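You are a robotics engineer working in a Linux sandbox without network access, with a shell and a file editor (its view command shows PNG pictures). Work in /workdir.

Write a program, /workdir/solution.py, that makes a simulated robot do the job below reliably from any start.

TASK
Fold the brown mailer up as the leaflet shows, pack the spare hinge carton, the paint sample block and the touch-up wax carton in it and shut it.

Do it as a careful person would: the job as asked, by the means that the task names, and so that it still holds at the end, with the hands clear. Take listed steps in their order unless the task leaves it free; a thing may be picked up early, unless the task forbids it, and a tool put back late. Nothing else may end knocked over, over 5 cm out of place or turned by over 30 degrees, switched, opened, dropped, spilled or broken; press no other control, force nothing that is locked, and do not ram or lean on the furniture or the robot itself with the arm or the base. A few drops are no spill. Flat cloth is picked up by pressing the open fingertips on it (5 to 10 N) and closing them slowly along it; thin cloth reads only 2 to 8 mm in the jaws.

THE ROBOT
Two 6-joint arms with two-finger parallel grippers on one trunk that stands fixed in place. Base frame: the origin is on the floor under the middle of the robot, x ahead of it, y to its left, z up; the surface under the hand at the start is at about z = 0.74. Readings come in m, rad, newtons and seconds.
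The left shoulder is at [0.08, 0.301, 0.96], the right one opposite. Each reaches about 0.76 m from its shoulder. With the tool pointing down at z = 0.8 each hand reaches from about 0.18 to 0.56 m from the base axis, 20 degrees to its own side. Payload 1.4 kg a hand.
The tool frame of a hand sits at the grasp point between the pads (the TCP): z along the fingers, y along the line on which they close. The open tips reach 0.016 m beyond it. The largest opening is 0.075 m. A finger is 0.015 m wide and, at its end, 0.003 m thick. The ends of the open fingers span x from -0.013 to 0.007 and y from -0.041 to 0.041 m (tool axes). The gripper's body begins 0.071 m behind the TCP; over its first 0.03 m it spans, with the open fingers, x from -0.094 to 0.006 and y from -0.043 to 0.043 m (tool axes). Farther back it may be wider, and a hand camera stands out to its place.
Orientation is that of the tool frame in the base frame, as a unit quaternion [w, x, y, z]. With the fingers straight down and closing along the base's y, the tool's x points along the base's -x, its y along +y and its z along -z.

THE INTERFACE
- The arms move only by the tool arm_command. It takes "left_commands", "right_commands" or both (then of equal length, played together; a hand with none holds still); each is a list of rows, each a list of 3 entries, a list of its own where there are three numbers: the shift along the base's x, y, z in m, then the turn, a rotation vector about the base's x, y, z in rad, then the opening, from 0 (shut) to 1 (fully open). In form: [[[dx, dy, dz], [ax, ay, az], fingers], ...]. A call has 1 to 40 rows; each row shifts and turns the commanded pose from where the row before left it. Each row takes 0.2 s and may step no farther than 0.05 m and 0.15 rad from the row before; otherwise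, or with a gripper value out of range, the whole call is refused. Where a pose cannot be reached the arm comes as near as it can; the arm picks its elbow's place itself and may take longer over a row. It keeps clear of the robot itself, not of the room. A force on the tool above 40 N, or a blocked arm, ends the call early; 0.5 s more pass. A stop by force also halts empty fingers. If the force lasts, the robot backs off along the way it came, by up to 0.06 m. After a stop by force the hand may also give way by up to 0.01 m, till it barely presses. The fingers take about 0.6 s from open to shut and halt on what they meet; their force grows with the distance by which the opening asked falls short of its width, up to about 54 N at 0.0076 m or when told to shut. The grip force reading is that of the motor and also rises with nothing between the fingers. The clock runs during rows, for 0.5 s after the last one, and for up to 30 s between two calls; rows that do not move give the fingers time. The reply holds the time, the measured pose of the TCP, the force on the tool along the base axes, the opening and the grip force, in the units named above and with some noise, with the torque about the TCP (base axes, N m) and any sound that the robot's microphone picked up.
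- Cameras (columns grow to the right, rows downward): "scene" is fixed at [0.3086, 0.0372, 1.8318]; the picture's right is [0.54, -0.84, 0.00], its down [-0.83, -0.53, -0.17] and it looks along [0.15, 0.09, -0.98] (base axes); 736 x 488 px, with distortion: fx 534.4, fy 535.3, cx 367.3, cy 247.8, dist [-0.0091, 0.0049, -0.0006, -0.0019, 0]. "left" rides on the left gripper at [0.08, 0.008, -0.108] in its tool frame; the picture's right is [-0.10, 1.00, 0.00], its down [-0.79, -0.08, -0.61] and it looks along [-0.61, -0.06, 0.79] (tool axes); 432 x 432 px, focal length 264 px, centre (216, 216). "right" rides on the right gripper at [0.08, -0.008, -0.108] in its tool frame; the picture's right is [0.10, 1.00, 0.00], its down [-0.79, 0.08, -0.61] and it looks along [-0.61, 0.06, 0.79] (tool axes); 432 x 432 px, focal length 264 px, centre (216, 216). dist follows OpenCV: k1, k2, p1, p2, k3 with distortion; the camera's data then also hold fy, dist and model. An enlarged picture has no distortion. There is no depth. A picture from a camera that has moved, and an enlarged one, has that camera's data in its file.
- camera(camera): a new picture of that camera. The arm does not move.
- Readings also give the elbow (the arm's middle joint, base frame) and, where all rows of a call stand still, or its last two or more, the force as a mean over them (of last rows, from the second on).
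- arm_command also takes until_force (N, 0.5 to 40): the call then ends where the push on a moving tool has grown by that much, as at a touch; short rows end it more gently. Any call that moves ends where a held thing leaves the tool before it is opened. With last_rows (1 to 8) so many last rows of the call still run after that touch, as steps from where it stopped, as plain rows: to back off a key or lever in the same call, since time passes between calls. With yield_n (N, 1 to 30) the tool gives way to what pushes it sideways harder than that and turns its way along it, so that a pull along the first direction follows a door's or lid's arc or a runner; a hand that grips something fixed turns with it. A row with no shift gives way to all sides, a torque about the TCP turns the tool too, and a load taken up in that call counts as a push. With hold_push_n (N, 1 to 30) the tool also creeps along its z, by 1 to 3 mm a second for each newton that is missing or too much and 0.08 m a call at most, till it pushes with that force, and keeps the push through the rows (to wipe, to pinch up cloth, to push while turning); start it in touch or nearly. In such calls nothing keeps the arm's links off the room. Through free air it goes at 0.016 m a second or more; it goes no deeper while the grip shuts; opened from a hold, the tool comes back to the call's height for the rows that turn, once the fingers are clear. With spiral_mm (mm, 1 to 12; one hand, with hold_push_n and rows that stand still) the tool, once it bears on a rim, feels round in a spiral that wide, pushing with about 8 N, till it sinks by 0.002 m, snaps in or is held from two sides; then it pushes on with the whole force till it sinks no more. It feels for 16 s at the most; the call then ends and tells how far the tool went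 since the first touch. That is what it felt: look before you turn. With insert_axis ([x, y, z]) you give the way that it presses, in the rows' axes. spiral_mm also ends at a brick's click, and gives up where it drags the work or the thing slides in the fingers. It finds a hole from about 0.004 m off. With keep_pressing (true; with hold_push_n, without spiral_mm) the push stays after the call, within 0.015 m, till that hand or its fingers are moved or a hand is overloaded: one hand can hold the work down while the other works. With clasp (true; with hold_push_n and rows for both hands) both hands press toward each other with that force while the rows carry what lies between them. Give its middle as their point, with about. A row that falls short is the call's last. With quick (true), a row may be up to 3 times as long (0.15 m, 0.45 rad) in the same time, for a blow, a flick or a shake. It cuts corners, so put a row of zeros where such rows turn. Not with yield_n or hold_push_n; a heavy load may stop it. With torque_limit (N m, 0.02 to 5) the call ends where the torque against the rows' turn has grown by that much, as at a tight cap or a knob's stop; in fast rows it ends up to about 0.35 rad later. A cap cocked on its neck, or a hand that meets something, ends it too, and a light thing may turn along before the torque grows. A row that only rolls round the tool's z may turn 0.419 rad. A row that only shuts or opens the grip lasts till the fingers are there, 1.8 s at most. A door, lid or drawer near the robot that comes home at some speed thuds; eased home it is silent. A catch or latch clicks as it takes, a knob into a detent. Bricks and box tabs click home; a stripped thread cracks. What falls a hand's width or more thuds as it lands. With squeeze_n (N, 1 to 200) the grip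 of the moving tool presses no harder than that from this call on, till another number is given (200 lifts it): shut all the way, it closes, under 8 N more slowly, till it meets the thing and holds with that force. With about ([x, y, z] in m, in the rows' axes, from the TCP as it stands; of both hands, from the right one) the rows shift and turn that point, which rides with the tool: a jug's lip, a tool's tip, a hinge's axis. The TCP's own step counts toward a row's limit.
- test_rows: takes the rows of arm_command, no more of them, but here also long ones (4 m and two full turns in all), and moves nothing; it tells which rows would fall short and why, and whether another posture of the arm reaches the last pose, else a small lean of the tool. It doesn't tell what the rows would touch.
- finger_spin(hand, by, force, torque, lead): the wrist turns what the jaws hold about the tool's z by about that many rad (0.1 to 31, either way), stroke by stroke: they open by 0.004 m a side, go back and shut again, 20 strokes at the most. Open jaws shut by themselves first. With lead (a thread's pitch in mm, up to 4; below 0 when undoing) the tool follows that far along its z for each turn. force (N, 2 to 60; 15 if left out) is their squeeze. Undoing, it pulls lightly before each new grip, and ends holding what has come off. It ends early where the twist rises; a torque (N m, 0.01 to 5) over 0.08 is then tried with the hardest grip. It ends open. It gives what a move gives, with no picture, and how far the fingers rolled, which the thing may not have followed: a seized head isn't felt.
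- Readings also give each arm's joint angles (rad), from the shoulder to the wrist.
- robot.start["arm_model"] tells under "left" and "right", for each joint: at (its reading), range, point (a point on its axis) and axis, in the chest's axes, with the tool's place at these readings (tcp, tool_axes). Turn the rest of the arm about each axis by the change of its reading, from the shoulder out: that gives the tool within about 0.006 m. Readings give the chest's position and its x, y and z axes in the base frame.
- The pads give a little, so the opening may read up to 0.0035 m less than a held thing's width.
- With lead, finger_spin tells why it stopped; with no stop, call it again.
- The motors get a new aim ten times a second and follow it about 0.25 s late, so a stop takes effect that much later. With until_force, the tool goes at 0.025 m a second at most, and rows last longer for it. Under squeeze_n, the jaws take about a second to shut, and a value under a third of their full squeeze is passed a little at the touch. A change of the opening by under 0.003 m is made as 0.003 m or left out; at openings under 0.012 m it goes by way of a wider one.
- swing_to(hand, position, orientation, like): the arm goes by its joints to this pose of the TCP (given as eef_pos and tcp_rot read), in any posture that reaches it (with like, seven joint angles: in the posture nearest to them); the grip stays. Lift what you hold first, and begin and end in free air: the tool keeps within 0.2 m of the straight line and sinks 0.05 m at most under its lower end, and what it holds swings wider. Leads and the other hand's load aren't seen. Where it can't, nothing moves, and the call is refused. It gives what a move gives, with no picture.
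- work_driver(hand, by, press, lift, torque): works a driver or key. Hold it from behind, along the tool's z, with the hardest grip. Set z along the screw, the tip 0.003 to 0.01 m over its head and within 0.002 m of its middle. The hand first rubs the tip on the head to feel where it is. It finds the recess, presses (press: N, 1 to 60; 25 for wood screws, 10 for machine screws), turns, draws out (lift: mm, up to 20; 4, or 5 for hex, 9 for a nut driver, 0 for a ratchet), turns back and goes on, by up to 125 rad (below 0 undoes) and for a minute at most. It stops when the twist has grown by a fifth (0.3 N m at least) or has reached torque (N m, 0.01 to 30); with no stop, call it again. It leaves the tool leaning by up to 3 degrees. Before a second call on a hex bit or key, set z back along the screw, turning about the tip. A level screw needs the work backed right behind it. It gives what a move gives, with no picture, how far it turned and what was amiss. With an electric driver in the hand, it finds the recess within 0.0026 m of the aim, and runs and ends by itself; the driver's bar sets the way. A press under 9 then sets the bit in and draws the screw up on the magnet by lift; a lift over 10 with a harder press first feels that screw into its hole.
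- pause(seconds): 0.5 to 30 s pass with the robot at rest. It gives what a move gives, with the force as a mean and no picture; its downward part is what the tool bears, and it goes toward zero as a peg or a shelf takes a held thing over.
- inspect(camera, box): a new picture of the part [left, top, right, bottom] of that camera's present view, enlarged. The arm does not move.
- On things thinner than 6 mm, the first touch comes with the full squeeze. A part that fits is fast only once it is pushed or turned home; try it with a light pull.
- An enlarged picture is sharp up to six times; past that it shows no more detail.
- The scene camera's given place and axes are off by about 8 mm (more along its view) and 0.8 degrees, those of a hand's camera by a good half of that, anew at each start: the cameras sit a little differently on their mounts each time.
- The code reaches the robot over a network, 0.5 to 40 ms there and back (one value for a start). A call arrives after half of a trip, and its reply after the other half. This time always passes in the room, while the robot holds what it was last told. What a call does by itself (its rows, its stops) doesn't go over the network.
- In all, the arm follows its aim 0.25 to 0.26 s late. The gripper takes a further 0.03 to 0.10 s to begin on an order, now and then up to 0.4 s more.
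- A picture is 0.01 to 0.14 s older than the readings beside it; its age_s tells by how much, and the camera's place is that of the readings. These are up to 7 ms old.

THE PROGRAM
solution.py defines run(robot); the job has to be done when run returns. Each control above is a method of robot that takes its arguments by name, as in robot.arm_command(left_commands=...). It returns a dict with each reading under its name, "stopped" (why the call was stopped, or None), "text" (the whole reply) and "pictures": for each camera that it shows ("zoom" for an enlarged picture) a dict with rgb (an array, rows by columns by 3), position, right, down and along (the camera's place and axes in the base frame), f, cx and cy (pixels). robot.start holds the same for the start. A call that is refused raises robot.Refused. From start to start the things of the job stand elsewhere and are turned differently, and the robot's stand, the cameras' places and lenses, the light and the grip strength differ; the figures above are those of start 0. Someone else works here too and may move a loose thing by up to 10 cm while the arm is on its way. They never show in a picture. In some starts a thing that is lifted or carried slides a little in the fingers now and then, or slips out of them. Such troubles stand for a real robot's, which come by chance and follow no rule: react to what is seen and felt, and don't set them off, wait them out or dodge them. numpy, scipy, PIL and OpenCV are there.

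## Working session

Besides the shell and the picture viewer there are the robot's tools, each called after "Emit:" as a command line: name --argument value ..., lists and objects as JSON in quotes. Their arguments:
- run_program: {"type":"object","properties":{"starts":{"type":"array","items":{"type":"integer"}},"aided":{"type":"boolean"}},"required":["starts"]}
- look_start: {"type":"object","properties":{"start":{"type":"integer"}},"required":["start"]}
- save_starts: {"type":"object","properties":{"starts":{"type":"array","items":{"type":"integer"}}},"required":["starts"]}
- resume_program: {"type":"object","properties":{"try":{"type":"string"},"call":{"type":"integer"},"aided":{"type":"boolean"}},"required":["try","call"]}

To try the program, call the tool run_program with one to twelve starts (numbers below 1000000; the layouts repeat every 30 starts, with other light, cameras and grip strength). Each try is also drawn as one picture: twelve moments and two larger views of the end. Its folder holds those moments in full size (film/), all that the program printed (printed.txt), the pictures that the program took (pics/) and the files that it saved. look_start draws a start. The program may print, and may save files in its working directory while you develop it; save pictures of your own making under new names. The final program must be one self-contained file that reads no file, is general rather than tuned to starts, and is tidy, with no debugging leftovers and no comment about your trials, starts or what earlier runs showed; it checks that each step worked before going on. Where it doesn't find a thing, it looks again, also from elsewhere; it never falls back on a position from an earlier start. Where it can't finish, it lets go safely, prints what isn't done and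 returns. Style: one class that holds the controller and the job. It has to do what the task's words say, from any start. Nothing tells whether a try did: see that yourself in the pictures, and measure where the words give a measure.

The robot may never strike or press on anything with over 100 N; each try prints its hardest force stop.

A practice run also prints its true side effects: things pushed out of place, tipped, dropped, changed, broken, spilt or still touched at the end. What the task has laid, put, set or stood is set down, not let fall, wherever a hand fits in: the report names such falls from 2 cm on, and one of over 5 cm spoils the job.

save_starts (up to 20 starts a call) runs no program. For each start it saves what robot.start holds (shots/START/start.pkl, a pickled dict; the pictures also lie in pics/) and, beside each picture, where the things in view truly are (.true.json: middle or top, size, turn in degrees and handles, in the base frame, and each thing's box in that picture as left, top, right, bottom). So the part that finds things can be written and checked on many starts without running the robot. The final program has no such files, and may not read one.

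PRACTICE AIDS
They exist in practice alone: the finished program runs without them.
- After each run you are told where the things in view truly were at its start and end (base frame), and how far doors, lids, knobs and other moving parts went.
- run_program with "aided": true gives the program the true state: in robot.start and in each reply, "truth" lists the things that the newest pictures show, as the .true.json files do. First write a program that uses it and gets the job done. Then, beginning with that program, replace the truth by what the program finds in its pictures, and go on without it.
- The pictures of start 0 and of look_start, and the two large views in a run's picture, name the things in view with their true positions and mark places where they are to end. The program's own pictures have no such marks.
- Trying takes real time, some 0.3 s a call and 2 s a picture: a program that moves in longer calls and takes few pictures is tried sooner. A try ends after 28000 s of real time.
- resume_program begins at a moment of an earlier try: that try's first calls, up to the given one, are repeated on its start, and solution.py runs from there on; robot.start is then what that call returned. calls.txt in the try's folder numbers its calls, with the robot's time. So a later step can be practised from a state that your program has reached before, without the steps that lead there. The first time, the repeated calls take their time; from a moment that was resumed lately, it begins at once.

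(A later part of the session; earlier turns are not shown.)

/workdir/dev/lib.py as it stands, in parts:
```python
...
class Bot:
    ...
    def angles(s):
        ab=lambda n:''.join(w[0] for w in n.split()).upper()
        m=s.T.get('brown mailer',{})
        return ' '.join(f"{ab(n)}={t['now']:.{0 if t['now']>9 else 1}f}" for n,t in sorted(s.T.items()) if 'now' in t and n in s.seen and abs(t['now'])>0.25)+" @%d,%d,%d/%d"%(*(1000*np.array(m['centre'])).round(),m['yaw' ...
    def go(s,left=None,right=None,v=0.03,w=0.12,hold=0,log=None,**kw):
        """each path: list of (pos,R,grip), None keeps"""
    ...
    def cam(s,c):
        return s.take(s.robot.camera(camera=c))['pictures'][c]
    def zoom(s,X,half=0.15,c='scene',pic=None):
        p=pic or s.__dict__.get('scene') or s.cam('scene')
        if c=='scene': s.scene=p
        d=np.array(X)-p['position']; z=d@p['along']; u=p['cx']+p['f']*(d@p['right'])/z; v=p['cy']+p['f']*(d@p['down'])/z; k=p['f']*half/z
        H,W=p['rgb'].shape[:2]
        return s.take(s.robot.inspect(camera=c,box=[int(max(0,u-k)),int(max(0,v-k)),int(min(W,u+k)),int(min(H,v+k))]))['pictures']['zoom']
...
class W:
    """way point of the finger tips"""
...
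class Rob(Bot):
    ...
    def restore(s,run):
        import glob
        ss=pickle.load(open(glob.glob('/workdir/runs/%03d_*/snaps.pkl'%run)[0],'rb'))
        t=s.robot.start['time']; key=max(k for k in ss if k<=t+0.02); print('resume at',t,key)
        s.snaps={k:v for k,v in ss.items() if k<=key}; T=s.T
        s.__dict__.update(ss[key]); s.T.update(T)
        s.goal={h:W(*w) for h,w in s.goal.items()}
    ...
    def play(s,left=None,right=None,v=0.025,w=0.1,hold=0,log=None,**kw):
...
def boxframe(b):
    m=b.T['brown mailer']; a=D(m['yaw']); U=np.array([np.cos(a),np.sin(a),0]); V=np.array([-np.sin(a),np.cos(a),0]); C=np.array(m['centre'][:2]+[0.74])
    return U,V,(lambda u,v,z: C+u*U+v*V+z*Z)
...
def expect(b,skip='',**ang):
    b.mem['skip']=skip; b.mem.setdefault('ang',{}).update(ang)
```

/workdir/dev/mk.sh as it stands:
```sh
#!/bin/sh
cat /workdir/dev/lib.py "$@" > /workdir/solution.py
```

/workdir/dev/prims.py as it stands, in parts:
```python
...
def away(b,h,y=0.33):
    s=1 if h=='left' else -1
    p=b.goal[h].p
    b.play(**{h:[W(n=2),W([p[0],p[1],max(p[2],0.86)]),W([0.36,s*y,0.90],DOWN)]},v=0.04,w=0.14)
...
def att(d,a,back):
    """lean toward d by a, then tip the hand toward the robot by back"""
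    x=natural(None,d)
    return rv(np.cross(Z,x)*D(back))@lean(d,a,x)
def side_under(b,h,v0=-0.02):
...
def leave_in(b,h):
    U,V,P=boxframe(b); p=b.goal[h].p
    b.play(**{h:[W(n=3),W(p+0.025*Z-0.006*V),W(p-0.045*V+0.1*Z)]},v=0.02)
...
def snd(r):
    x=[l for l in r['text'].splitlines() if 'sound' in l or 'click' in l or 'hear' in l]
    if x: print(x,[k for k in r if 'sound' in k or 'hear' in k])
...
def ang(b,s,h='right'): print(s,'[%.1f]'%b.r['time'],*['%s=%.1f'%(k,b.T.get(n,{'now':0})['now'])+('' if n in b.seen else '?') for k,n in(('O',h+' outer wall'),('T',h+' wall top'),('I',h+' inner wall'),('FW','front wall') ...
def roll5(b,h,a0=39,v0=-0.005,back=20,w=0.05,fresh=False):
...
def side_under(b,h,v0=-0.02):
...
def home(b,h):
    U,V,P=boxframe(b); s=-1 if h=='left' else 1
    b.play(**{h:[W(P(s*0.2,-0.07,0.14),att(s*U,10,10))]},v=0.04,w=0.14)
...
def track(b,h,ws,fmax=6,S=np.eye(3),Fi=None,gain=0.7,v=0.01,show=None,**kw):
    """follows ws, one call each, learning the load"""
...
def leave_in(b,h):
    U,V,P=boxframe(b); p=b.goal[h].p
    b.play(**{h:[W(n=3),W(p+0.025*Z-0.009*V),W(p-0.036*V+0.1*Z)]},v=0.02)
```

Emit:
resume_program --try "084_start16" --call 186 --aided true

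```text
start 16: the program ran to its end; ended at 396 s after 7 calls; force stops 0; side effects: spares is still touched; picture: runs/085_start16/film.png
truly, at the start (base frame, m): brown mailer middle [0.429, -0.071, 0.741], turned 0.0 degrees; spare hinge carton middle [0.408, 0.501, 0.75], turned -63.0 degrees; brown mailer inside top [0.429, -0.067, 0.743], turned 0.0 degrees; paint sample block middle [0.252, 0.528, 0.748], turned -93.0 degrees; touch-up wax carton middle [0.399, -0.301, 0.749], turned 15.0 degrees; brown mailer left wall top middle [0.257, -0.071, 0.741], turned to 0.0 degrees (shut 90.0, open 0.0); brown mailer left outer wall middle [0.293, -0.071, 0.741], turned to 0.0 degrees (shut 90.0, open 0.0); brown mailer left inner wall middle [0.222, -0.071, 0.741], turned to 0.0 degrees (shut 90.0, open 0.0); brown mailer left back ear middle [0.301, 0.021, 0.741], turned to 0.0 degrees (shut 90.0, open 0.0); brown mailer left front ear middle [0.302, -0.164, 0.741], turned to -0.0 degrees (shut 90.0, open 0.0); brown mailer back wall middle [0.429, 0.023, 0.741], turned to -0.0 degrees (shut 90.0, open 0.0); brown mailer left lid wing middle [0.312, 0.116, 0.741], turned to 0.0 degrees (shut 90.0, open 0.0); brown mailer front wall middle [0.429, -0.165, 0.741], turned to 0.0 degrees (shut 90.0, open 0.0); brown mailer lid middle [0.429, 0.115, 0.741], turned to -0.0 degrees (shut 90.0, open 0.0); brown mailer right outer wall middle [0.565, -0.071, 0.741], turned to 0.0 degrees (shut 90.0, open 0.0); brown mailer right back ear middle [0.556, 0.022, 0.741], turned to 0.0 degrees (shut 90.0, open 0.0)
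truly, at the end (base frame, m): brown mailer middle [0.403, 0.003, 0.741], turned -88.0 degrees; spare hinge carton middle [0.408, 0.501, 0.75], turned -63.0 degrees; paint sample block middle [0.252, 0.528, 0.748], turned -93.0 degrees; brown mailer right outer wall middle [0.407, -0.101, 0.774], turned to 89.3 degrees (shut 90.0, open 0.0); brown mailer right front ear middle [0.371, -0.099, 0.774], turned to 89.5 degrees (shut 90.0, open 0.0); brown mailer right inner wall middle [0.407, -0.09, 0.777], turned to 98.8 degrees (shut 90.0, open 0.0); brown mailer right wall top middle [0.407, -0.098, 0.808], turned to 73.6 degrees (shut 90.0, open 0.0); brown mailer front wall middle [0.34, 0.001, 0.774], turned to 86.8 degrees (shut 90.0, open 0.0); brown mailer left front ear middle [0.364, 0.101, 0.774], turned to 89.9 degrees (shut 90.0, open 0.0); brown mailer back wall middle [0.466, 0.005, 0.774], turned to 87.8 degrees (shut 90.0, open 0.0); brown mailer left back ear middle [0.435, 0.109, 0.774], turned to 80.3 degrees (shut 90.0, open 0.0); brown mailer left outer wall middle [0.398, 0.139, 0.742], turned to 0.5 degrees (shut 90.0, open 0.0); brown mailer right lid wing middle [0.478, -0.111, 0.867], turned to -0.0 degrees (shut 90.0, open 0.0); brown mailer left wall top middle [0.397, 0.175, 0.742], turned to 0.0 degrees (shut 90.0, open 0.0); brown mailer lid middle [0.473, 0.006, 0.866], turned to -3.5 degrees (shut 90.0, open 0.0); brown mailer left lid wing middle [0.469, 0.122, 0.867], turned to 0.2 degrees (shut 90.0, open 0.0)
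truly, parts that move: brown mailer left wall top turns from 90 (shut) to 0 (open) degrees: 0 at the start, 0 to 0 on the way, 0 at the end; brown mailer left outer wall turns from 90 (shut) to 0 (open) degrees: 0 at the start, 0 to 0.5 on the way, 0.5 at the end; brown mailer left inner wall turns from 90 (shut) to 0 (open) degrees: 0 at the start, 0 to 0 on the way, 0 at the end; brown mailer left back ear turns from 90 (shut) to 0 (open) degrees: 0 at the start, 0 to 80.3 on the way, 80.3 at the end; brown mailer left front ear turns from 90 (shut) to 0 (open) degrees: -0 at the start, -0 to 89.9 on the way, 89.9 at the end; brown mailer back wall turns from 90 (shut) to 0 (open) degrees: -0 at the start, -0 to 87.9 on the way, 87.8 at the end; brown mailer left lid wing turns from 90 (shut) to 0 (open) degrees: 0 at the start, 0 to 0.2 on the way, 0.2 at the end; brown mailer front wall turns from 90 (shut) to 0 (open) degrees: 0 at the start, 0 to 86.8 on the way, 86.8 at the end
resume at 383.1 383.1
shut [385.0] O=89.1 T=80.2 I=88.5 FW=86.8 BW=87.8 FE=89.5 BE=89.5? t 0 [-1  3  2] w18.5 [-5 15  5]
lift [386.7] O=89.1 T=77.5 I=92.5 FW=86.8 BW=87.8 FE=89.5 BE=89.5? t 0 [ 0  2 -1] w17.3 [-4 14  7]
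zero [388.5] O=89.2 T=75.6 I=95.6 FW=86.8 BW=87.8 FE=89.5 BE=89.5? t 0 [0 3 2] w16.2 [-5 14  6]
press [390.7] O=89.3 T=74.5 I=97.4 FW=86.8 BW=87.8 FE=89.5 BE=89.5? t 0 [ 1  2 15] w15.6 [-8 15  3]
press [393.0] O=89.3 T=73.9 I=98.5 FW=86.8 BW=87.8 FE=89.5 BE=89.5? t 0 [ 0  2 21] w15.3 [-13  13  -1]
free [396.1] O=89.3 T=73.6 I=98.8 FW=86.8 BW=87.8 FE=89.5 BE=89.5? t 0 [0 0 0] w74.5 [-4  1  2]
```

```bash
cd /workdir; cat > dev/k3.py <<'E'
def main(robot):
    b=Rob(robot); b.restore(84); U,V,P=boxframe(b); L,R='left','right'; d=U; h=R; s=1
    expect(b,"ROW RWT RIW RFE RBE LFE LBE FW")
    snd(b.play(right=[W(g=0,n=5)],hold=2,squeeze_n=200)); ang(b,'shut')
    snd(b.play(right=[W(F=6*Z,n=4)],hold=2)); ang(b,'lift')
    snd(b.play(right=[W(F=0*Z,n=4)],hold=2)); ang(b,'zero')
    snd(b.play(right=[W(F=-15*Z,n=4)],hold=2)); ang(b,'press')
    snd(b.play(right=[W(F=-25*Z,n=4)],hold=2)); ang(b,'press')
    snd(b.play(right=[W(n=3),W(g=1,n=6)],hold=2)); ang(b,'free')
    b.cam(R)
    b.play(right=[W(P(0.1,-0.03,0.1))],v=0.02); b.play(right=[W(g=0,n=5)]); ang(b,'up')
    Rr=att(d,0,20)
    track(b,R,[W(P(0.099,0,0.085),Rr),W(P(0.099,0,0.076),Rr),W(P(0.099,0,0.074),Rr)],S=[U,V]); b.cam(R)
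    for f in(5,12,20,28):
        snd(b.play(right=[W(P(0.099,0,0.068),F=-f*Z,n=4)],hold=2)); ang(b,'tip%d'%f)
    b.cam(R)
E
sh dev/mk.sh dev/prims.py dev/k3.py
```

```text
(no output)
```

Emit:
resume_program --try "084_start16" --call 186 --aided true

```text
start 16: the program ran to its end; ended at 409 s after 18 calls; force stops 0; side effects: spares is still touched; spares right side is still touched; picture: runs/086_start16/film.png
truly, at the start (base frame, m): brown mailer middle [0.429, -0.071, 0.741], turned 0.0 degrees; spare hinge carton middle [0.408, 0.501, 0.75], turned -63.0 degrees; brown mailer inside top [0.429, -0.067, 0.743], turned 0.0 degrees; paint sample block middle [0.252, 0.528, 0.748], turned -93.0 degrees; touch-up wax carton middle [0.399, -0.301, 0.749], turned 15.0 degrees; brown mailer left wall top middle [0.257, -0.071, 0.741], turned to 0.0 degrees (shut 90.0, open 0.0); brown mailer left outer wall middle [0.293, -0.071, 0.741], turned to 0.0 degrees (shut 90.0, open 0.0); brown mailer left inner wall middle [0.222, -0.071, 0.741], turned to 0.0 degrees (shut 90.0, open 0.0); brown mailer left back ear middle [0.301, 0.021, 0.741], turned to 0.0 degrees (shut 90.0, open 0.0); brown mailer left front ear middle [0.302, -0.164, 0.741], turned to -0.0 degrees (shut 90.0, open 0.0); brown mailer back wall middle [0.429, 0.023, 0.741], turned to -0.0 degrees (shut 90.0, open 0.0); brown mailer left lid wing middle [0.312, 0.116, 0.741], turned to 0.0 degrees (shut 90.0, open 0.0); brown mailer front wall middle [0.429, -0.165, 0.741], turned to 0.0 degrees (shut 90.0, open 0.0); brown mailer lid middle [0.429, 0.115, 0.741], turned to -0.0 degrees (shut 90.0, open 0.0); brown mailer right outer wall middle [0.565,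 -0.071, 0.741], turned to 0.0 degrees (shut 90.0, open 0.0); brown mailer right back ear middle [0.556, 0.022, 0.741], turned to 0.0 degrees (shut 90.0, open 0.0)
truly, at the end (base frame, m): brown mailer middle [0.405, 0.001, 0.741], turned -89.0 degrees; spare hinge carton middle [0.408, 0.501, 0.75], turned -63.0 degrees; brown mailer inside top [0.409, 0.001, 0.743], turned -89.0 degrees; paint sample block middle [0.252, 0.528, 0.748], turned -93.0 degrees; touch-up wax carton middle [0.325, -0.439, 0.749], turned 10.0 degrees; brown mailer right wall top middle [0.407, -0.099, 0.808], turned to 69.4 degrees (shut 90.0, open 0.0); brown mailer right inner wall middle [0.407, -0.095, 0.777], turned to 109.1 degrees (shut 90.0, open 0.0); brown mailer right outer wall middle [0.407, -0.102, 0.774], turned to 89.9 degrees (shut 90.0, open 0.0); brown mailer front wall middle [0.342, 0.0, 0.774], turned to 86.8 degrees (shut 90.0, open 0.0); brown mailer right front ear middle [0.371, -0.1, 0.774], turned to 89.6 degrees (shut 90.0, open 0.0); brown mailer left front ear middle [0.368, 0.1, 0.774], turned to 89.9 degrees (shut 90.0, open 0.0); brown mailer right lid wing middle [0.477, -0.114, 0.867], turned to -0.0 degrees (shut 90.0, open 0.0); brown mailer back wall middle [0.468, 0.002, 0.774], turned to 87.8 degrees (shut 90.0, open 0.0); brown mailer left back ear middle [0.439, 0.106, 0.774], turned to 80.3 degrees (shut 90.0, open 0.0); brown mailer left outer wall middle [0.403, 0.137, 0.742], turned to 0.5 degrees (shut 90.0, open 0.0); brown mailer lid middle [0.475, 0.002, 0.866], turned to -3.4 degrees (shut 90.0, open 0.0)
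truly, parts that move: brown mailer left wall top turns from 90 (shut) to 0 (open) degrees: 0 at the start, 0 to 0 on the way, -0 at the end; brown mailer left outer wall turns from 90 (shut) to 0 (open) degrees: 0 at the start, 0 to 0.5 on the way, 0.5 at the end; brown mailer left inner wall turns from 90 (shut) to 0 (open) degrees: 0 at the start, 0 to 0 on the way, 0 at the end; brown mailer left back ear turns from 90 (shut) to 0 (open) degrees: 0 at the start, 0 to 80.3 on the way, 80.3 at the end; brown mailer left front ear turns from 90 (shut) to 0 (open) degrees: -0 at the start, -0 to 89.9 on the way, 89.9 at the end; brown mailer back wall turns from 90 (shut) to 0 (open) degrees: -0 at the start, -0 to 87.8 on the way, 87.8 at the end; brown mailer left lid wing turns from 90 (shut) to 0 (open) degrees: 0 at the start, 0 to 0.2 on the way, 0.2 at the end; brown mailer front wall turns from 90 (shut) to 0 (open) degrees: 0 at the start, 0 to 86.8 on the way, 86.8 at the end
resume at 383.1 383.1
shut [385.0] O=89.9 T=70.0 I=110.1 FW=86.8 BW=87.8 FE=89.6 BE=89.5? t 0 [1 6 2] w9.0 [-5 10  5]
lift [386.7] O=89.9 T=70.2 I=109.9 FW=86.8 BW=87.8 FE=89.6 BE=89.5? t 0 [ 1  6 -2] w8.8 [-5  9  6]
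zero [388.5] O=89.9 T=70.3 I=109.8 FW=86.8 BW=87.8 FE=89.6 BE=89.5? t 0 [3 7 2] w8.8 [-6  9  5]
press [390.2] O=89.9 T=70.3 I=109.8 FW=86.8 BW=87.8 FE=89.6 BE=89.5? t 0 [ 3  6 14] w8.8 [-8 10  2]
press [392.0] O=89.9 T=70.5 I=109.6 FW=86.8 BW=87.8 FE=89.6 BE=89.5? t 0 [ 2  5 22] w8.8 [-13   9  -1]
free [395.1] O=89.9 T=69.4 I=109.3 FW=86.8 BW=87.8 FE=89.6 BE=89.5? t 0 [1 1 0] w75.0 [-3  0  3]
up [398.8] O=89.9 T=69.4 I=109.3 FW=86.8 BW=87.8 FE=89.6 BE=89.5? t 0 [ 0 -1 -2] w0.0 [-1  0  1]
tip5 [403.4] O=89.9 T=69.4 I=109.2 FW=86.8 BW=87.8 FE=89.6 BE=89.5? t 0 [-1  0 11] w0.0 [-1  1  4]
tip12 [405.1] O=89.9 T=69.4 I=109.2 FW=86.8 BW=87.8 FE=89.6 BE=89.5? t 0 [ 0  0 17] w0.0 [-2  1  2]
tip20 [406.9] O=89.9 T=69.4 I=109.2 FW=86.8 BW=87.8 FE=89.6 BE=89.5? t 0 [ 0  0 24] w0.0 [-6  1 -1]
tip28 [408.6] O=89.9 T=69.4 I=109.1 FW=86.8 BW=87.8 FE=89.6 BE=89.5? t 0 [ 2  1 31] w0.0 [-9  0 -6]
```

```bash
cd /workdir; tail -19 runs/086_start16/calls.txt | head -12; cat > dev/k4.py <<'E'
def main(robot):
    b=Rob(robot); b.restore(86); U,V,P=boxframe(b); L,R='left','right'; d=U; h=R; s=1
    expect(b,"ROW RWT RIW RFE RBE")
    Rr=att(d,25,15)
    b.play(right=W(P(0.105,0,0.095),Rr))
    track(b,R,[W(P(0.10,0,0.085),Rr),W(P(0.099,0,0.076),Rr),W(P(0.099,0,0.074),Rr)],S=[U,V])
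    snd(b.play(right=[W(P(0.099,0,0.068),F=-3*Z,n=4)],hold=2)); ang(b,'tip')
    Rl=att(-d,35,15)
    b.play(left=[W(n=3),W(P(-0.03,-0.012,0.02)),W(P(0.05,0,0.025),Rl),W(P(0.08,0,0.015))],v=0.015,log='near'); b.cam(L)
    for f in(2,5):
        snd(b.play(left=[W(P(0.092,0,0.012),F=f*d,n=4)],hold=2)); ang(b,'push%d'%f)
    b.cam(L)
    for f in(10,18,26):
        r=b.play(right=[W(P(0.099,0,0.068),F=-f*Z,n=4)],hold=2); snd(r); ang(b,'tip%d'%f)
    print(r['text'])
    b.play(left=[W(n=3),W(P(0.07,0,0.025))],v=0.015); ang(b,'Loff')
    b.play(right=[W(n=3),W(P(0.105,0,0.095))],v=0.015); ang(b,'Roff')
    b.cam(L)
E
sh dev/mk.sh dev/prims.py dev/k4.py;  python3 dev/dry.py 16 398.8
```

```text
186 383.1 s arm_command
187 385.0 s arm_command
188 386.7 s arm_command
189 388.5 s arm_command
190 390.2 s arm_command
191 392.0 s arm_command
192 395.1 s arm_command
193 395.1 s camera
194 396.7 s arm_command
195 398.8 s arm_command
196 400.2 s arm_command
197 400.9 s arm_command
38
lines;
IK~ main:703 r.plate/RLW=5@4 r.body/RLW=3@4 of 4
IK~ near l.body/L=0@9 l.plate/L=0@10 l.wrist/TF=0@10 l.wrist/L=5@14 of 14
IK~ main:707 l.plate/L=0@1 l.body/L=0@1 l.wrist/L=3@4 l.wrist/TF=0@1 l.r/=20@4 l.plate/BW=6@4 of 4
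IK~ main:707 l.plate/BW=6@1 l.plate/L=0@1 l.body/L=0@1 l.wrist/L=3@1 l.wrist/TF=0@1 l.r/=20@1 of 4
IK~ main:710 r.plate/RLW=5@1 r.body/RLW=3@1 l.r/=20@1 of 4
IK~ main:710 r.plate/RLW=5@1 r.body/RLW=3@1 l.r/=20@1 of 4
IK~ main:710 r.plate/RLW=5@1 r.body/RLW=3@1 l.r/=20@1 of 4
IK~ main:712 l.plate/BW=6@1 l.plate/L=0@1 l.body/L=0@1 l.wrist/L=3@1 l.wrist/TF=0@1 l.r/=20@1 of 5
IK~ main:713 r.plate/RLW=5@1 r.body/RLW=3@1 of 5
| last: ['IK~ main:713', 'Roff [419.1]']
```

```bash
cd /workdir; sed -i 's/Rl=att(-d,35,15)/Rl=att(-d,38,28)/; s/P(0.05,0,0.025)/P(0.05,-0.01,0.025)/; s/P(0.08,0,0.015)/P(0.08,-0.01,0.015)/; s/P(0.092,0,0.012)/P(0.092,-0.01,0.012)/; s/P(0.07,0,0.025)/P(0.07,-0.01,0.025)/; s/Rr=att(d,25,15)/Rr=att(d,28,20)/' dev/k4.py; sh dev/mk.sh dev/prims.py dev/k4.py;  python3 dev/dry.py 16 398.8
```

```text
36
lines;
IK~ near l.r/=29@14 of 14
IK~ main:707 l.r/=19@4 of 4
IK~ main:707 l.r/=19@1 of 4
IK~ main:710 l.r/=19@1 of 4
IK~ main:710 l.r/=19@1 of 4
IK~ main:710 l.r/=19@1 of 4
IK~ main:712 l.r/=19@1 of 5
| last: ['Loff [417.6]', 'Roff [419.1]']
```

Emit:
resume_program --try "086_start16" --call 195 --aided true

```text
start 16: the program ran to its end; ended at 420 s after 16 calls; force stops 0; side effects: none; picture: runs/087_start16/film.png
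truly, at the start (base frame, m): brown mailer middle [0.429, -0.071, 0.741], turned 0.0 degrees; spare hinge carton middle [0.408, 0.501, 0.75], turned -63.0 degrees; brown mailer inside top [0.429, -0.067, 0.743], turned 0.0 degrees; paint sample block middle [0.252, 0.528, 0.748], turned -93.0 degrees; touch-up wax carton middle [0.399, -0.301, 0.749], turned 15.0 degrees; brown mailer left wall top middle [0.257, -0.071, 0.741], turned to 0.0 degrees (shut 90.0, open 0.0); brown mailer left outer wall middle [0.293, -0.071, 0.741], turned to 0.0 degrees (shut 90.0, open 0.0); brown mailer left inner wall middle [0.222, -0.071, 0.741], turned to 0.0 degrees (shut 90.0, open 0.0); brown mailer left back ear middle [0.301, 0.021, 0.741], turned to 0.0 degrees (shut 90.0, open 0.0); brown mailer left front ear middle [0.302, -0.164, 0.741], turned to -0.0 degrees (shut 90.0, open 0.0); brown mailer back wall middle [0.429, 0.023, 0.741], turned to -0.0 degrees (shut 90.0, open 0.0); brown mailer left lid wing middle [0.312, 0.116, 0.741], turned to 0.0 degrees (shut 90.0, open 0.0); brown mailer front wall middle [0.429, -0.165, 0.741], turned to 0.0 degrees (shut 90.0, open 0.0); brown mailer lid middle [0.429, 0.115, 0.741], turned to -0.0 degrees (shut 90.0, open 0.0); brown mailer right outer wall middle [0.565, -0.071, 0.741], turned to 0.0 degrees (shut 90.0, open 0.0); brown mailer right back ear middle [0.556, 0.022, 0.741], turned to 0.0 degrees (shut 90.0, open 0.0)
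truly, at the end (base frame, m): brown mailer middle [0.409, -0.004, 0.741], turned -86.0 degrees; spare hinge carton middle [0.408, 0.501, 0.75], turned -63.0 degrees; paint sample block middle [0.252, 0.528, 0.748], turned -93.0 degrees; touch-up wax carton middle [0.325, -0.439, 0.749], turned 10.0 degrees; brown mailer right wall top middle [0.416, -0.104, 0.808], turned to 69.5 degrees (shut 90.0, open 0.0); brown mailer right front ear middle [0.38, -0.107, 0.774], turned to 89.6 degrees (shut 90.0, open 0.0); brown mailer right inner wall middle [0.415, -0.1, 0.777], turned to 108.9 degrees (shut 90.0, open 0.0); brown mailer right outer wall middle [0.416, -0.107, 0.774], turned to 89.9 degrees (shut 90.0, open 0.0); brown mailer front wall middle [0.346, -0.009, 0.774], turned to 86.8 degrees (shut 90.0, open 0.0); brown mailer right lid wing middle [0.487, -0.116, 0.867], turned to -0.4 degrees (shut 90.0, open 0.0); brown mailer back wall middle [0.472, 0.0, 0.774], turned to 87.4 degrees (shut 90.0, open 0.0); brown mailer lid middle [0.479, 0.0, 0.866], turned to -2.8 degrees (shut 90.0, open 0.0); brown mailer left front ear middle [0.367, 0.093, 0.774], turned to 89.8 degrees (shut 90.0, open 0.0); brown mailer left back ear middle [0.438, 0.102, 0.774], turned to 80.2 degrees (shut 90.0, open 0.0); brown mailer tuck flap middle [0.488, 0.001, 0.954], turned to -1.3 degrees (shut 90.0, open 0.0); brown mailer left outer wall middle [0.4, 0.131, 0.742], turned to 0.2 degrees (shut 90.0, open 0.0)
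truly, parts that move: brown mailer left wall top turns from 90 (shut) to 0 (open) degrees: 0 at the start, 0 to 0 on the way, -0 at the end; brown mailer left outer wall turns from 90 (shut) to 0 (open) degrees: 0 at the start, 0 to 0.5 on the way, 0.2 at the end; brown mailer left inner wall turns from 90 (shut) to 0 (open) degrees: 0 at the start, 0 to 0 on the way, 0 at the end; brown mailer left back ear turns from 90 (shut) to 0 (open) degrees: 0 at the start, 0 to 80.3 on the way, 80.2 at the end; brown mailer left front ear turns from 90 (shut) to 0 (open) degrees: -0 at the start, -0 to 89.9 on the way, 89.8 at the end; brown mailer back wall turns from 90 (shut) to 0 (open) degrees: -0 at the start, -0 to 87.8 on the way, 87.4 at the end; brown mailer left lid wing turns from 90 (shut) to 0 (open) degrees: 0 at the start, 0 to 0.2 on the way, 0.2 at the end; brown mailer front wall turns from 90 (shut) to 0 (open) degrees: 0 at the start, 0 to 86.8 on the way, 86.8 at the end
resume at 398.8 398.8
tip [404.5] O=89.9 T=69.4 I=109.2 FW=86.8 BW=87.5 FE=89.6 BE=89.5? t 0 [0 0 1] w0.0 [ -8  -5 -11]
near[407.8] l: e[-4  6 -2] F[-2  2  3] BW=88 FW=87 LBE=80 LFE=90 LOW=0.5 L=-3.4 RFE=90 RIW=109 RLW=-0.4 ROW=90 RWT=69 TF=-1.3 @405,1,741/-89
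push2 [409.6] O=89.9 T=69.4 I=109.1 FW=86.8 BW=87.5 FE=89.6 BE=89.5? t 0 [0 0 2] w0.0 [ -9  -6 -12]
push5 [411.4] O=89.9 T=69.4 I=109.1 FW=86.8 BW=87.5 FE=89.6 BE=89.5? t 0 [ 0 -1  2] w0.0 [ -9  -7 -13]
tip10 [413.1] O=89.9 T=69.4 I=109.1 FW=86.8 BW=87.5 FE=89.6 BE=89.5? t 0 [0 0 2] w0.0 [-28 -21 -34]
tip18 [414.9] O=89.9 T=69.4 I=109.1 FW=86.8 BW=87.5 FE=89.6 BE=89.5? t 0 [0 0 1] w0.0 [-58 -42 -57]
tip26 [416.6] O=89.9 T=69.4 I=109.1 FW=86.8 BW=87.5 FE=89.6 BE=89.5? t 0 [0 0 7] w0.0 [-77 -56 -70]
time: 416.6
left_eef_pos: [0.3897, -0.0995, 0.7775]
left_tcp_rot: [0.238, 0.081, 0.905, -0.344]
left_wrist_force: [-1.9, 3.4, 1.5]
left_mean force: [-2.02, 2.34, 1.58]
left_wrist_torque: [0.07, 0.0, 0.01]
left_gripper_width: 0.0
left_grasp_force: 25.8
left_joint angles: [0.757, 0.77, 0.0, 1.916, -0.384, 1.347, 0.681]
left_elbow: [0.2081, 0.1599, 1.1501]
right_eef_pos: [0.3287, -0.1573, 0.7538]
right_tcp_rot: [0.034, -0.029, 0.992, 0.115]
right_wrist_force: [0.4, 0.1, 6.4]
right_mean force: [0.31, 0.49, 6.54]
right_wrist_torque: [0.0, -0.01, -0.05]
right_gripper_width: 0.0
right_grasp_force: 44.3
right_joint angles: [0.339, 0.525, 0.0, 2.178, 0.3, 1.374, 0.293]
right_elbow: [0.204, -0.2491, 1.188]
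right joints allow a turn about the tool's z of: [1.745, -2.443]
chest position: [-0.0001, 0.0001, 0.9599]
chest axes: [[1.0, 0.0, 0.0], [0.0, 1.0, 0.0], [0.0, 0.0, 1.0]]
Loff [418.1] O=89.9 T=69.5 I=109.0 FW=86.8 BW=87.5 FE=89.6 BE=89.5? t 0 [1 0 8] w0.0 [-77 -56 -70]
Roff [419.7] O=89.9 T=69.5 I=108.9 FW=86.8 BW=87.4 FE=89.6 BE=89.5? t 0 [ 0  1 -2] w0.0 [5 2 1]
```

```bash
cd /workdir
cat > dev/k3.py <<'E'
def main(robot):
    b=Rob(robot); b.restore(86); U,V,P=boxframe(b); L,R='left','right'; d=U; h=R; s=1
    expect(b,"ROW RWT RIW RFE RBE LFE LBE FW")
    p=b.goal[R].p
    for sq in(25,16,10,6,4):
        snd(b.play(right=[W(p,g=0,F=-8*Z,n=4)],hold=4,squeeze_n=sq)); ang(b,'sq%d'%sq); print(b.r['right_grasp_force'])
    snd(b.play(right=[W(n=3),W(g=1,n=6)],hold=2)); ang(b,'free')
    b.cam(R)
E
sh dev/mk.sh dev/prims.py dev/k3.py
```

```text
(no output)
```

Emit:
resume_program --try "086_start16" --call 189 --aided true

```text
start 16: the program ran to its end; ended at 402 s after 7 calls; force stops 0; side effects: spares is still touched; picture: runs/088_start16/film.png
truly, at the start (base frame, m): brown mailer middle [0.429, -0.071, 0.741], turned 0.0 degrees; spare hinge carton middle [0.408, 0.501, 0.75], turned -63.0 degrees; brown mailer inside top [0.429, -0.067, 0.743], turned 0.0 degrees; paint sample block middle [0.252, 0.528, 0.748], turned -93.0 degrees; touch-up wax carton middle [0.399, -0.301, 0.749], turned 15.0 degrees; brown mailer left wall top middle [0.257, -0.071, 0.741], turned to 0.0 degrees (shut 90.0, open 0.0); brown mailer left outer wall middle [0.293, -0.071, 0.741], turned to 0.0 degrees (shut 90.0, open 0.0); brown mailer left inner wall middle [0.222, -0.071, 0.741], turned to 0.0 degrees (shut 90.0, open 0.0);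 brown mailer left back ear middle [0.301, 0.021, 0.741], turned to 0.0 degrees (shut 90.0, open 0.0); brown mailer left front ear middle [0.302, -0.164, 0.741], turned to -0.0 degrees (shut 90.0, open 0.0); brown mailer back wall middle [0.429, 0.023, 0.741], turned to -0.0 degrees (shut 90.0, open 0.0); brown mailer left lid wing middle [0.312, 0.116, 0.741], turned to 0.0 degrees (shut 90.0, open 0.0); brown mailer front wall middle [0.429, -0.165, 0.741], turned to 0.0 degrees (shut 90.0, open 0.0); brown mailer lid middle [0.429, 0.115, 0.741], turned to -0.0 degrees (shut 90.0, open 0.0); brown mailer right outer wall middle [0.565, -0.071, 0.741], turned to 0.0 degrees (shut 90.0, open 0.0); brown mailer right back ear middle [0.556, 0.022, 0.741], turned to 0.0 degrees (shut 90.0, open 0.0)
truly, at the end (base frame, m): brown mailer middle [0.405, 0.001, 0.741], turned -89.0 degrees; spare hinge carton middle [0.408, 0.501, 0.75], turned -63.0 degrees; paint sample block middle [0.252, 0.528, 0.748], turned -93.0 degrees; brown mailer right outer wall middle [0.407, -0.102, 0.774], turned to 89.7 degrees (shut 90.0, open 0.0); brown mailer right inner wall middle [0.407, -0.095, 0.776], turned to 101.1 degrees (shut 90.0, open 0.0); brown mailer right front ear middle [0.371, -0.1, 0.774], turned to 89.5 degrees (shut 90.0, open 0.0); brown mailer right wall top middle [0.407, -0.099, 0.807], turned to 78.1 degrees (shut 90.0, open 0.0); brown mailer front wall middle [0.342, 0.0, 0.774], turned to 86.8 degrees (shut 90.0, open 0.0); brown mailer left front ear middle [0.368, 0.1, 0.774], turned to 89.9 degrees (shut 90.0, open 0.0); brown mailer back wall middle [0.468, 0.002, 0.774], turned to 87.8 degrees (shut 90.0, open 0.0); brown mailer left back ear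 middle [0.439, 0.106, 0.774], turned to 80.3 degrees (shut 90.0, open 0.0); brown mailer left outer wall middle [0.403, 0.137, 0.742], turned to 0.5 degrees (shut 90.0, open 0.0); brown mailer right lid wing middle [0.477, -0.114, 0.867], turned to -0.0 degrees (shut 90.0, open 0.0); brown mailer left wall top middle [0.402, 0.173, 0.742], turned to -0.0 degrees (shut 90.0, open 0.0); brown mailer lid middle [0.475, 0.002, 0.866], turned to -3.4 degrees (shut 90.0, open 0.0); brown mailer left lid wing middle [0.473, 0.119, 0.867], turned to 0.2 degrees (shut 90.0, open 0.0)
truly, parts that move: brown mailer left wall top turns from 90 (shut) to 0 (open) degrees: 0 at the start, 0 to 0 on the way, -0 at the end; brown mailer left outer wall turns from 90 (shut) to 0 (open) degrees: 0 at the start, 0 to 0.5 on the way, 0.5 at the end; brown mailer left inner wall turns from 90 (shut) to 0 (open) degrees: 0 at the start, 0 to 0 on the way, 0 at the end; brown mailer left back ear turns from 90 (shut) to 0 (open) degrees: 0 at the start, 0 to 80.3 on the way, 80.3 at the end; brown mailer left front ear turns from 90 (shut) to 0 (open) degrees: -0 at the start, -0 to 89.9 on the way, 89.9 at the end; brown mailer back wall turns from 90 (shut) to 0 (open) degrees: -0 at the start, -0 to 87.8 on the way, 87.8 at the end; brown mailer left lid wing turns from 90 (shut) to 0 (open) degrees: 0 at the start, 0 to 0.2 on the way, 0.2 at the end; brown mailer front wall turns from 90 (shut) to 0 (open) degrees: 0 at the start, 0 to 86.8 on the way, 86.8 at the end
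resume at 388.5 388.5
sq25 [390.6] O=89.9 T=70.2 I=109.9 FW=86.8 BW=87.8 FE=89.6 BE=89.5? t 0 [1 4 8] w9.2 [-7 10  3]
25.2
sq16 [392.7] O=89.9 T=70.4 I=109.7 FW=86.8 BW=87.8 FE=89.6 BE=89.5? t 0 [1 4 8] w9.4 [-7 10  3]
18.1
sq10 [394.9] O=89.9 T=71.4 I=108.7 FW=86.8 BW=87.8 FE=89.6 BE=89.5? t 0 [1 3 8] w9.5 [-7 10  3]
12.5
sq6 [397.0] O=89.8 T=76.9 I=103.4 FW=86.8 BW=87.8 FE=89.6 BE=89.5? t 0 [0 3 7] w9.9 [-7 10  3]
7.5
sq4 [399.2] O=89.7 T=77.8 I=102.5 FW=86.8 BW=87.8 FE=89.6 BE=89.5? t 0 [0 3 7] w9.9 [-7 10  3]
7.1
free [402.3] O=89.7 T=78.1 I=101.1 FW=86.8 BW=87.8 FE=89.5 BE=89.5? t 0 [1 1 0] w74.6 [-2  4  4]
```

```bash
cd /workdir; tail -3 runs/088_start16/calls.txt
cat > dev/k4.py <<'E'
def main(robot):
    b=Rob(robot); b.restore(88); U,V,P=boxframe(b); L,R='left','right'; d=U; h=R; s=1
    expect(b,"ROW RWT RIW RFE RBE")
    b.play(right=[W(P(0.1,-0.03,0.1))],v=0.02)
    Rr=att(d,55,8); o=0.018*Rr[:,2]+0.008*Z
    b.play(right=W(P(0.097,-0.005,0.09)+o,Rr,0))
    track(b,R,[W(P(0.097,-0.005,0.08)+o,Rr),W(P(0.097,-0.005,0.074)+o,Rr)],S=[U,V]); b.cam(R)
    b.mem['at']={R:-0.018}
    for f in(5,12,20,28):
        snd(b.play(right=[W(P(0.097,-0.005,0.068)+o,F=-f*Z,n=4)],hold=2)); ang(b,'tip%d'%f)
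    b.cam(R)
    b.play(right=[W(n=4),W(P(0.097,-0.005,0.09)+o)],v=0.015); ang(b,'Roff')
E
sh dev/mk.sh dev/prims.py dev/k4.py;  python3 dev/dry.py 16 402.3
```

```text
194 399.2 s arm_command
195 402.3 s arm_command
196 402.4 s camera
15
lines;
IK~ main:700 l.r/=19@5 of 5
IK~ main:702 r.plate/RLW=0@10 r.body/RLW=0@10 of 10
IK~ track:666 r.plate/RLW=0@1 r.body/RLW=0@1 of 1
IK~ track:666 r.plate/RLW=0@1 r.body/RLW=0@1 of 1
IK~ main:706 r.plate/RLW=0@1 r.body/RLW=0@1 of 4
IK~ main:706 r.plate/RLW=0@1 r.body/RLW=0@1 of 4
IK~ main:706 r.plate/RLW=0@1 r.body/RLW=0@1 of 4
IK~ main:706 r.plate/RLW=0@1 r.body/RLW=0@1 of 4
IK~ main:708 r.plate/RLW=0@1 r.body/RLW=0@1 of 6
| last: ['IK~ main:708', 'Roff [416.2]']
```

```bash
cd /workdir; sed -i 's/att(d,55,8)/att(d,55,22)/; s/-0.005/-0.012/g' dev/k4.py; sh dev/mk.sh dev/prims.py dev/k4.py;  python3 dev/dry.py 16 402.3
```

```text
7
lines;
IK~ main:700 l.r/=19@5 of 5
| last: ['tip28 [414.5', 'Roff [416.2]']
```

Emit:
resume_program --try "088_start16" --call 195 --aided true

```text
start 16: the program ran to its end; ended at 417 s after 11 calls; force stops 0; side effects: spares is still touched; picture: runs/089_start16/film.png
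truly, at the start (base frame, m): brown mailer middle [0.429, -0.071, 0.741], turned 0.0 degrees; spare hinge carton middle [0.408, 0.501, 0.75], turned -63.0 degrees; brown mailer inside top [0.429, -0.067, 0.743], turned 0.0 degrees; paint sample block middle [0.252, 0.528, 0.748], turned -93.0 degrees; touch-up wax carton middle [0.399, -0.301, 0.749], turned 15.0 degrees; brown mailer left wall top middle [0.257, -0.071, 0.741], turned to 0.0 degrees (shut 90.0, open 0.0); brown mailer left outer wall middle [0.293, -0.071, 0.741], turned to 0.0 degrees (shut 90.0, open 0.0); brown mailer left inner wall middle [0.222, -0.071, 0.741], turned to 0.0 degrees (shut 90.0, open 0.0); brown mailer left back ear middle [0.301, 0.021, 0.741], turned to 0.0 degrees (shut 90.0, open 0.0); brown mailer left front ear middle [0.302, -0.164, 0.741], turned to -0.0 degrees (shut 90.0, open 0.0); brown mailer back wall middle [0.429, 0.023, 0.741], turned to -0.0 degrees (shut 90.0, open 0.0); brown mailer left lid wing middle [0.312, 0.116, 0.741], turned to 0.0 degrees (shut 90.0, open 0.0); brown mailer front wall middle [0.429, -0.165, 0.741], turned to 0.0 degrees (shut 90.0, open 0.0); brown mailer lid middle [0.429, 0.115, 0.741], turned to -0.0 degrees (shut 90.0, open 0.0); brown mailer right outer wall middle [0.565, -0.071, 0.741], turned to 0.0 degrees (shut 90.0, open 0.0); brown mailer right back ear middle [0.556, 0.022, 0.741], turned to 0.0 degrees (shut 90.0, open 0.0)
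truly, at the end (base frame, m): brown mailer middle [0.405, 0.001, 0.741], turned -89.0 degrees; spare hinge carton middle [0.408, 0.501, 0.75], turned -63.0 degrees; paint sample block middle [0.252, 0.528, 0.748], turned -93.0 degrees; touch-up wax carton middle [0.325, -0.439, 0.749], turned 10.0 degrees; brown mailer right wall top middle [0.407, -0.099, 0.806], turned to 93.3 degrees (shut 90.0, open 0.0); brown mailer front wall middle [0.342, 0.0, 0.774], turned to 88.0 degrees (shut 90.0, open 0.0); brown mailer right outer wall middle [0.407, -0.102, 0.774], turned to 89.6 degrees (shut 90.0, open 0.0); brown mailer right inner wall middle [0.407, -0.095, 0.774], turned to 86.1 degrees (shut 90.0, open 0.0); brown mailer left front ear middle [0.368, 0.1, 0.774], turned to 89.9 degrees (shut 90.0, open 0.0); brown mailer right front ear middle [0.372, -0.1, 0.774], turned to 89.5 degrees (shut 90.0, open 0.0); brown mailer right lid wing middle [0.477, -0.114, 0.867], turned to -0.4 degrees (shut 90.0, open 0.0); brown mailer back wall middle [0.468, 0.002, 0.774], turned to 88.0 degrees (shut 90.0, open 0.0); brown mailer left back ear middle [0.439, 0.106, 0.774], turned to 80.3 degrees (shut 90.0, open 0.0); brown mailer left outer wall middle [0.403, 0.137, 0.742], turned to 0.5 degrees (shut 90.0, open 0.0); brown mailer lid middle [0.475, 0.002, 0.866], turned to -3.4 degrees (shut 90.0, open 0.0); brown mailer left wall top middle [0.402, 0.173, 0.742], turned to -0.0 degrees (shut 90.0, open 0.0)
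truly, parts that move: brown mailer left wall top turns from 90 (shut) to 0 (open) degrees: 0 at the start, 0 to 0 on the way, -0 at the end; brown mailer left outer wall turns from 90 (shut) to 0 (open) degrees: 0 at the start, 0 to 0.5 on the way, 0.5 at the end; brown mailer left inner wall turns from 90 (shut) to 0 (open) degrees: 0 at the start, 0 to 0 on the way, 0 at the end; brown mailer left back ear turns from 90 (shut) to 0 (open) degrees: 0 at the start, 0 to 80.3 on the way, 80.3 at the end; brown mailer left front ear turns from 90 (shut) to 0 (open) degrees: -0 at the start, -0 to 89.9 on the way, 89.9 at the end; brown mailer back wall turns from 90 (shut) to 0 (open) degrees: -0 at the start, -0 to 88 on the way, 88 at the end; brown mailer left lid wing turns from 90 (shut) to 0 (open) degrees: 0 at the start, 0 to 0.2 on the way, 0.2 at the end; brown mailer front wall turns from 90 (shut) to 0 (open) degrees: 0 at the start, 0 to 88 on the way, 88 at the end
resume at 402.3 402.3
NOTE {'heard': 'click, click'}
['heard: click, click'] ['heard']
tip5 [410.1] O=90.4 T=80.4 I=98.9 FW=87.9 BW=88.0 FE=90.0 BE=89.5? t 0 [ 0 -1  7] w0.0 [-5 -1  0]
tip12 [411.8] O=90.4 T=83.1 I=96.2 FW=87.9 BW=88.0 FE=90.0 BE=89.5? t 0 [ 1  0 14] w0.0 [-5 -1 -3]
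tip20 [413.5] O=90.2 T=94.3 I=86.1 FW=88.0 BW=88.0 FE=89.7 BE=89.5? t 0 [ 2  0 20] w0.0 [-9 -1 -7]
tip28 [415.3] O=90.1 T=94.3 I=86.1 FW=88.0 BW=88.0 FE=89.7 BE=89.5? t 0 [ 2  1 26] w0.0 [-12  -1 -11]
Roff [417.0] O=89.6 T=93.3 I=86.1 FW=88.0 BW=88.0 FE=89.5 BE=89.5? t 0 [-1  0 -1] w0.0 [3 0 4]
```

```bash
cd /workdir; tail -1 runs/089_start16/calls.txt
cat >> dev/prims.py <<'E'
def lock(b,h):
    U,V,P=boxframe(b); s=-1 if h=='left' else 1; d=s*U
    def G(uo,z,w,la,F=(0,0,0),back=20,v0=-0.005,n=None):
        R=att(d,la,back); y=R[:,1]*np.sign(R[:,1]@d)
        return W(P(s*uo,v0,z)-y*w/2,R,w/0.075,F=F,n=n)
    b.play(**{h:[G(0.105,0.028,0.028,0,-3*Z-d,n=4),G(0.105,0.024,0.018,0,-Z-d,n=4),G(0.105,0.022,0.01,0,n=4)]},hold=1,squeeze_n=20); ang(b,'pinch',h)
    b.play(**{h:[W(g=0,n=5)]},hold=4,squeeze_n=200); ang(b,'hard',h)
    b.play(**{h:[W(g=0,F=-8*Z,n=4)]},hold=10,squeeze_n=5); ang(b,'soft',h)
    b.play(**{h:[W(n=3),W(g=0.5,n=4),W(P(s*0.1,-0.03,0.1))]},v=0.02,squeeze_n=200); ang(b,'free',h)
    Rr=att(d,55,22); o=0.018*Rr[:,2]+0.008*Z
    b.play(**{h:W(P(s*0.097,-0.012,0.09)+o,Rr,0)})
    track(b,h,[W(P(s*0.097,-0.012,0.08)+o,Rr),W(P(s*0.097,-0.012,0.074)+o,Rr)],S=[U,V])
    b.mem['at']={h:-0.018}
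    for f in(8,20):
        snd(b.play(**{h:[W(P(s*0.097,-0.012,0.068)+o,F=-f*Z,n=4)]},hold=2)); ang(b,'tip%d'%f,h)
    b.play(**{h:[W(n=4),W(P(s*0.097,-0.012,0.1)+o)]},v=0.015); ang(b,'off',h); b.mem['at']={}
E
cat > dev/k5.py <<'E'
def main(robot):
    b=Rob(robot); b.restore(89); U,V,P=boxframe(b); L,R='left','right'; b.mem['at']={}
    expect(b,"")
    home(b,R); leave_in(b,L); away(b,L)
    side_under(b,L)
    roll5(b,L,a0=6,fresh=True)
    lock(b,L)
    home(b,L); leave_in(b,R); away(b,R); away(b,L); b.cam('scene'); b.zoom(P(0,0,0.03),0.25); print(b.angles())
E
sh dev/mk.sh dev/prims.py dev/k5.py;  python3 dev/dry.py 16 417.0 | cut -c1-200
```

```text
206 417.0 s arm_command
32
lines;
IK~ pinch r.tip/FW=2@6 r.fing/FW=0@6 r.plate/FW=0@6 of 11
IK~ up r.tip/FW=0@1 r.fing/FW=0@1 r.plate/FW=0@1 of 5
IK~ under l.tip/LIW=0@8 l.fing/LIW=1@10 l.plate/LIW=1@10 of 10
IK~ down r.tip/FW=0@1 r.fing/FW=0@2 r.plate/FW=0@2 of 6
IK~ roll5:556 l.tip/LIW=0@1 l.fing/LIW=4@1 l.plate/LIW=4@1 of 11
IK~ roll5:564 l.plate/LLW=7@8 l.body/LLW=6@8 of 8
IK~ roll5:565 l.tip/LFE=2@4 l.tip/LBE=5@10 l.fing/LFE=6@10 of 10
IK~ roll5:566 l.tip/LFE=2@1 l.tip/LBE=4@1 l.fing/LFE=3@2 l.plate/LBE=4@6 of 6
IK~ lock:702 l.tip/LFE=0@5 l.tip/LBE=2@5 l.fing/LFE=0@5 l.plate/LBE=0@5 of 12
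IK~ lock:703 l.tip/LFE=0@1 l.tip/LBE=2@1 l.fing/LFE=0@1 l.plate/LBE=0@1 of 5
IK~ lock:704 l.tip/LFE=0@1 l.tip/LBE=2@1 l.fing/LFE=0@1 l.plate/LBE=0@1 of 4
IK~ lock:705 l.tip/LFE=0@1 l.tip/LBE=2@1 l.fing/LFE=0@1 l.plate/LBE=0@1 of 12
| last: ['off [481.3] ', ' @405,1,741/']
```

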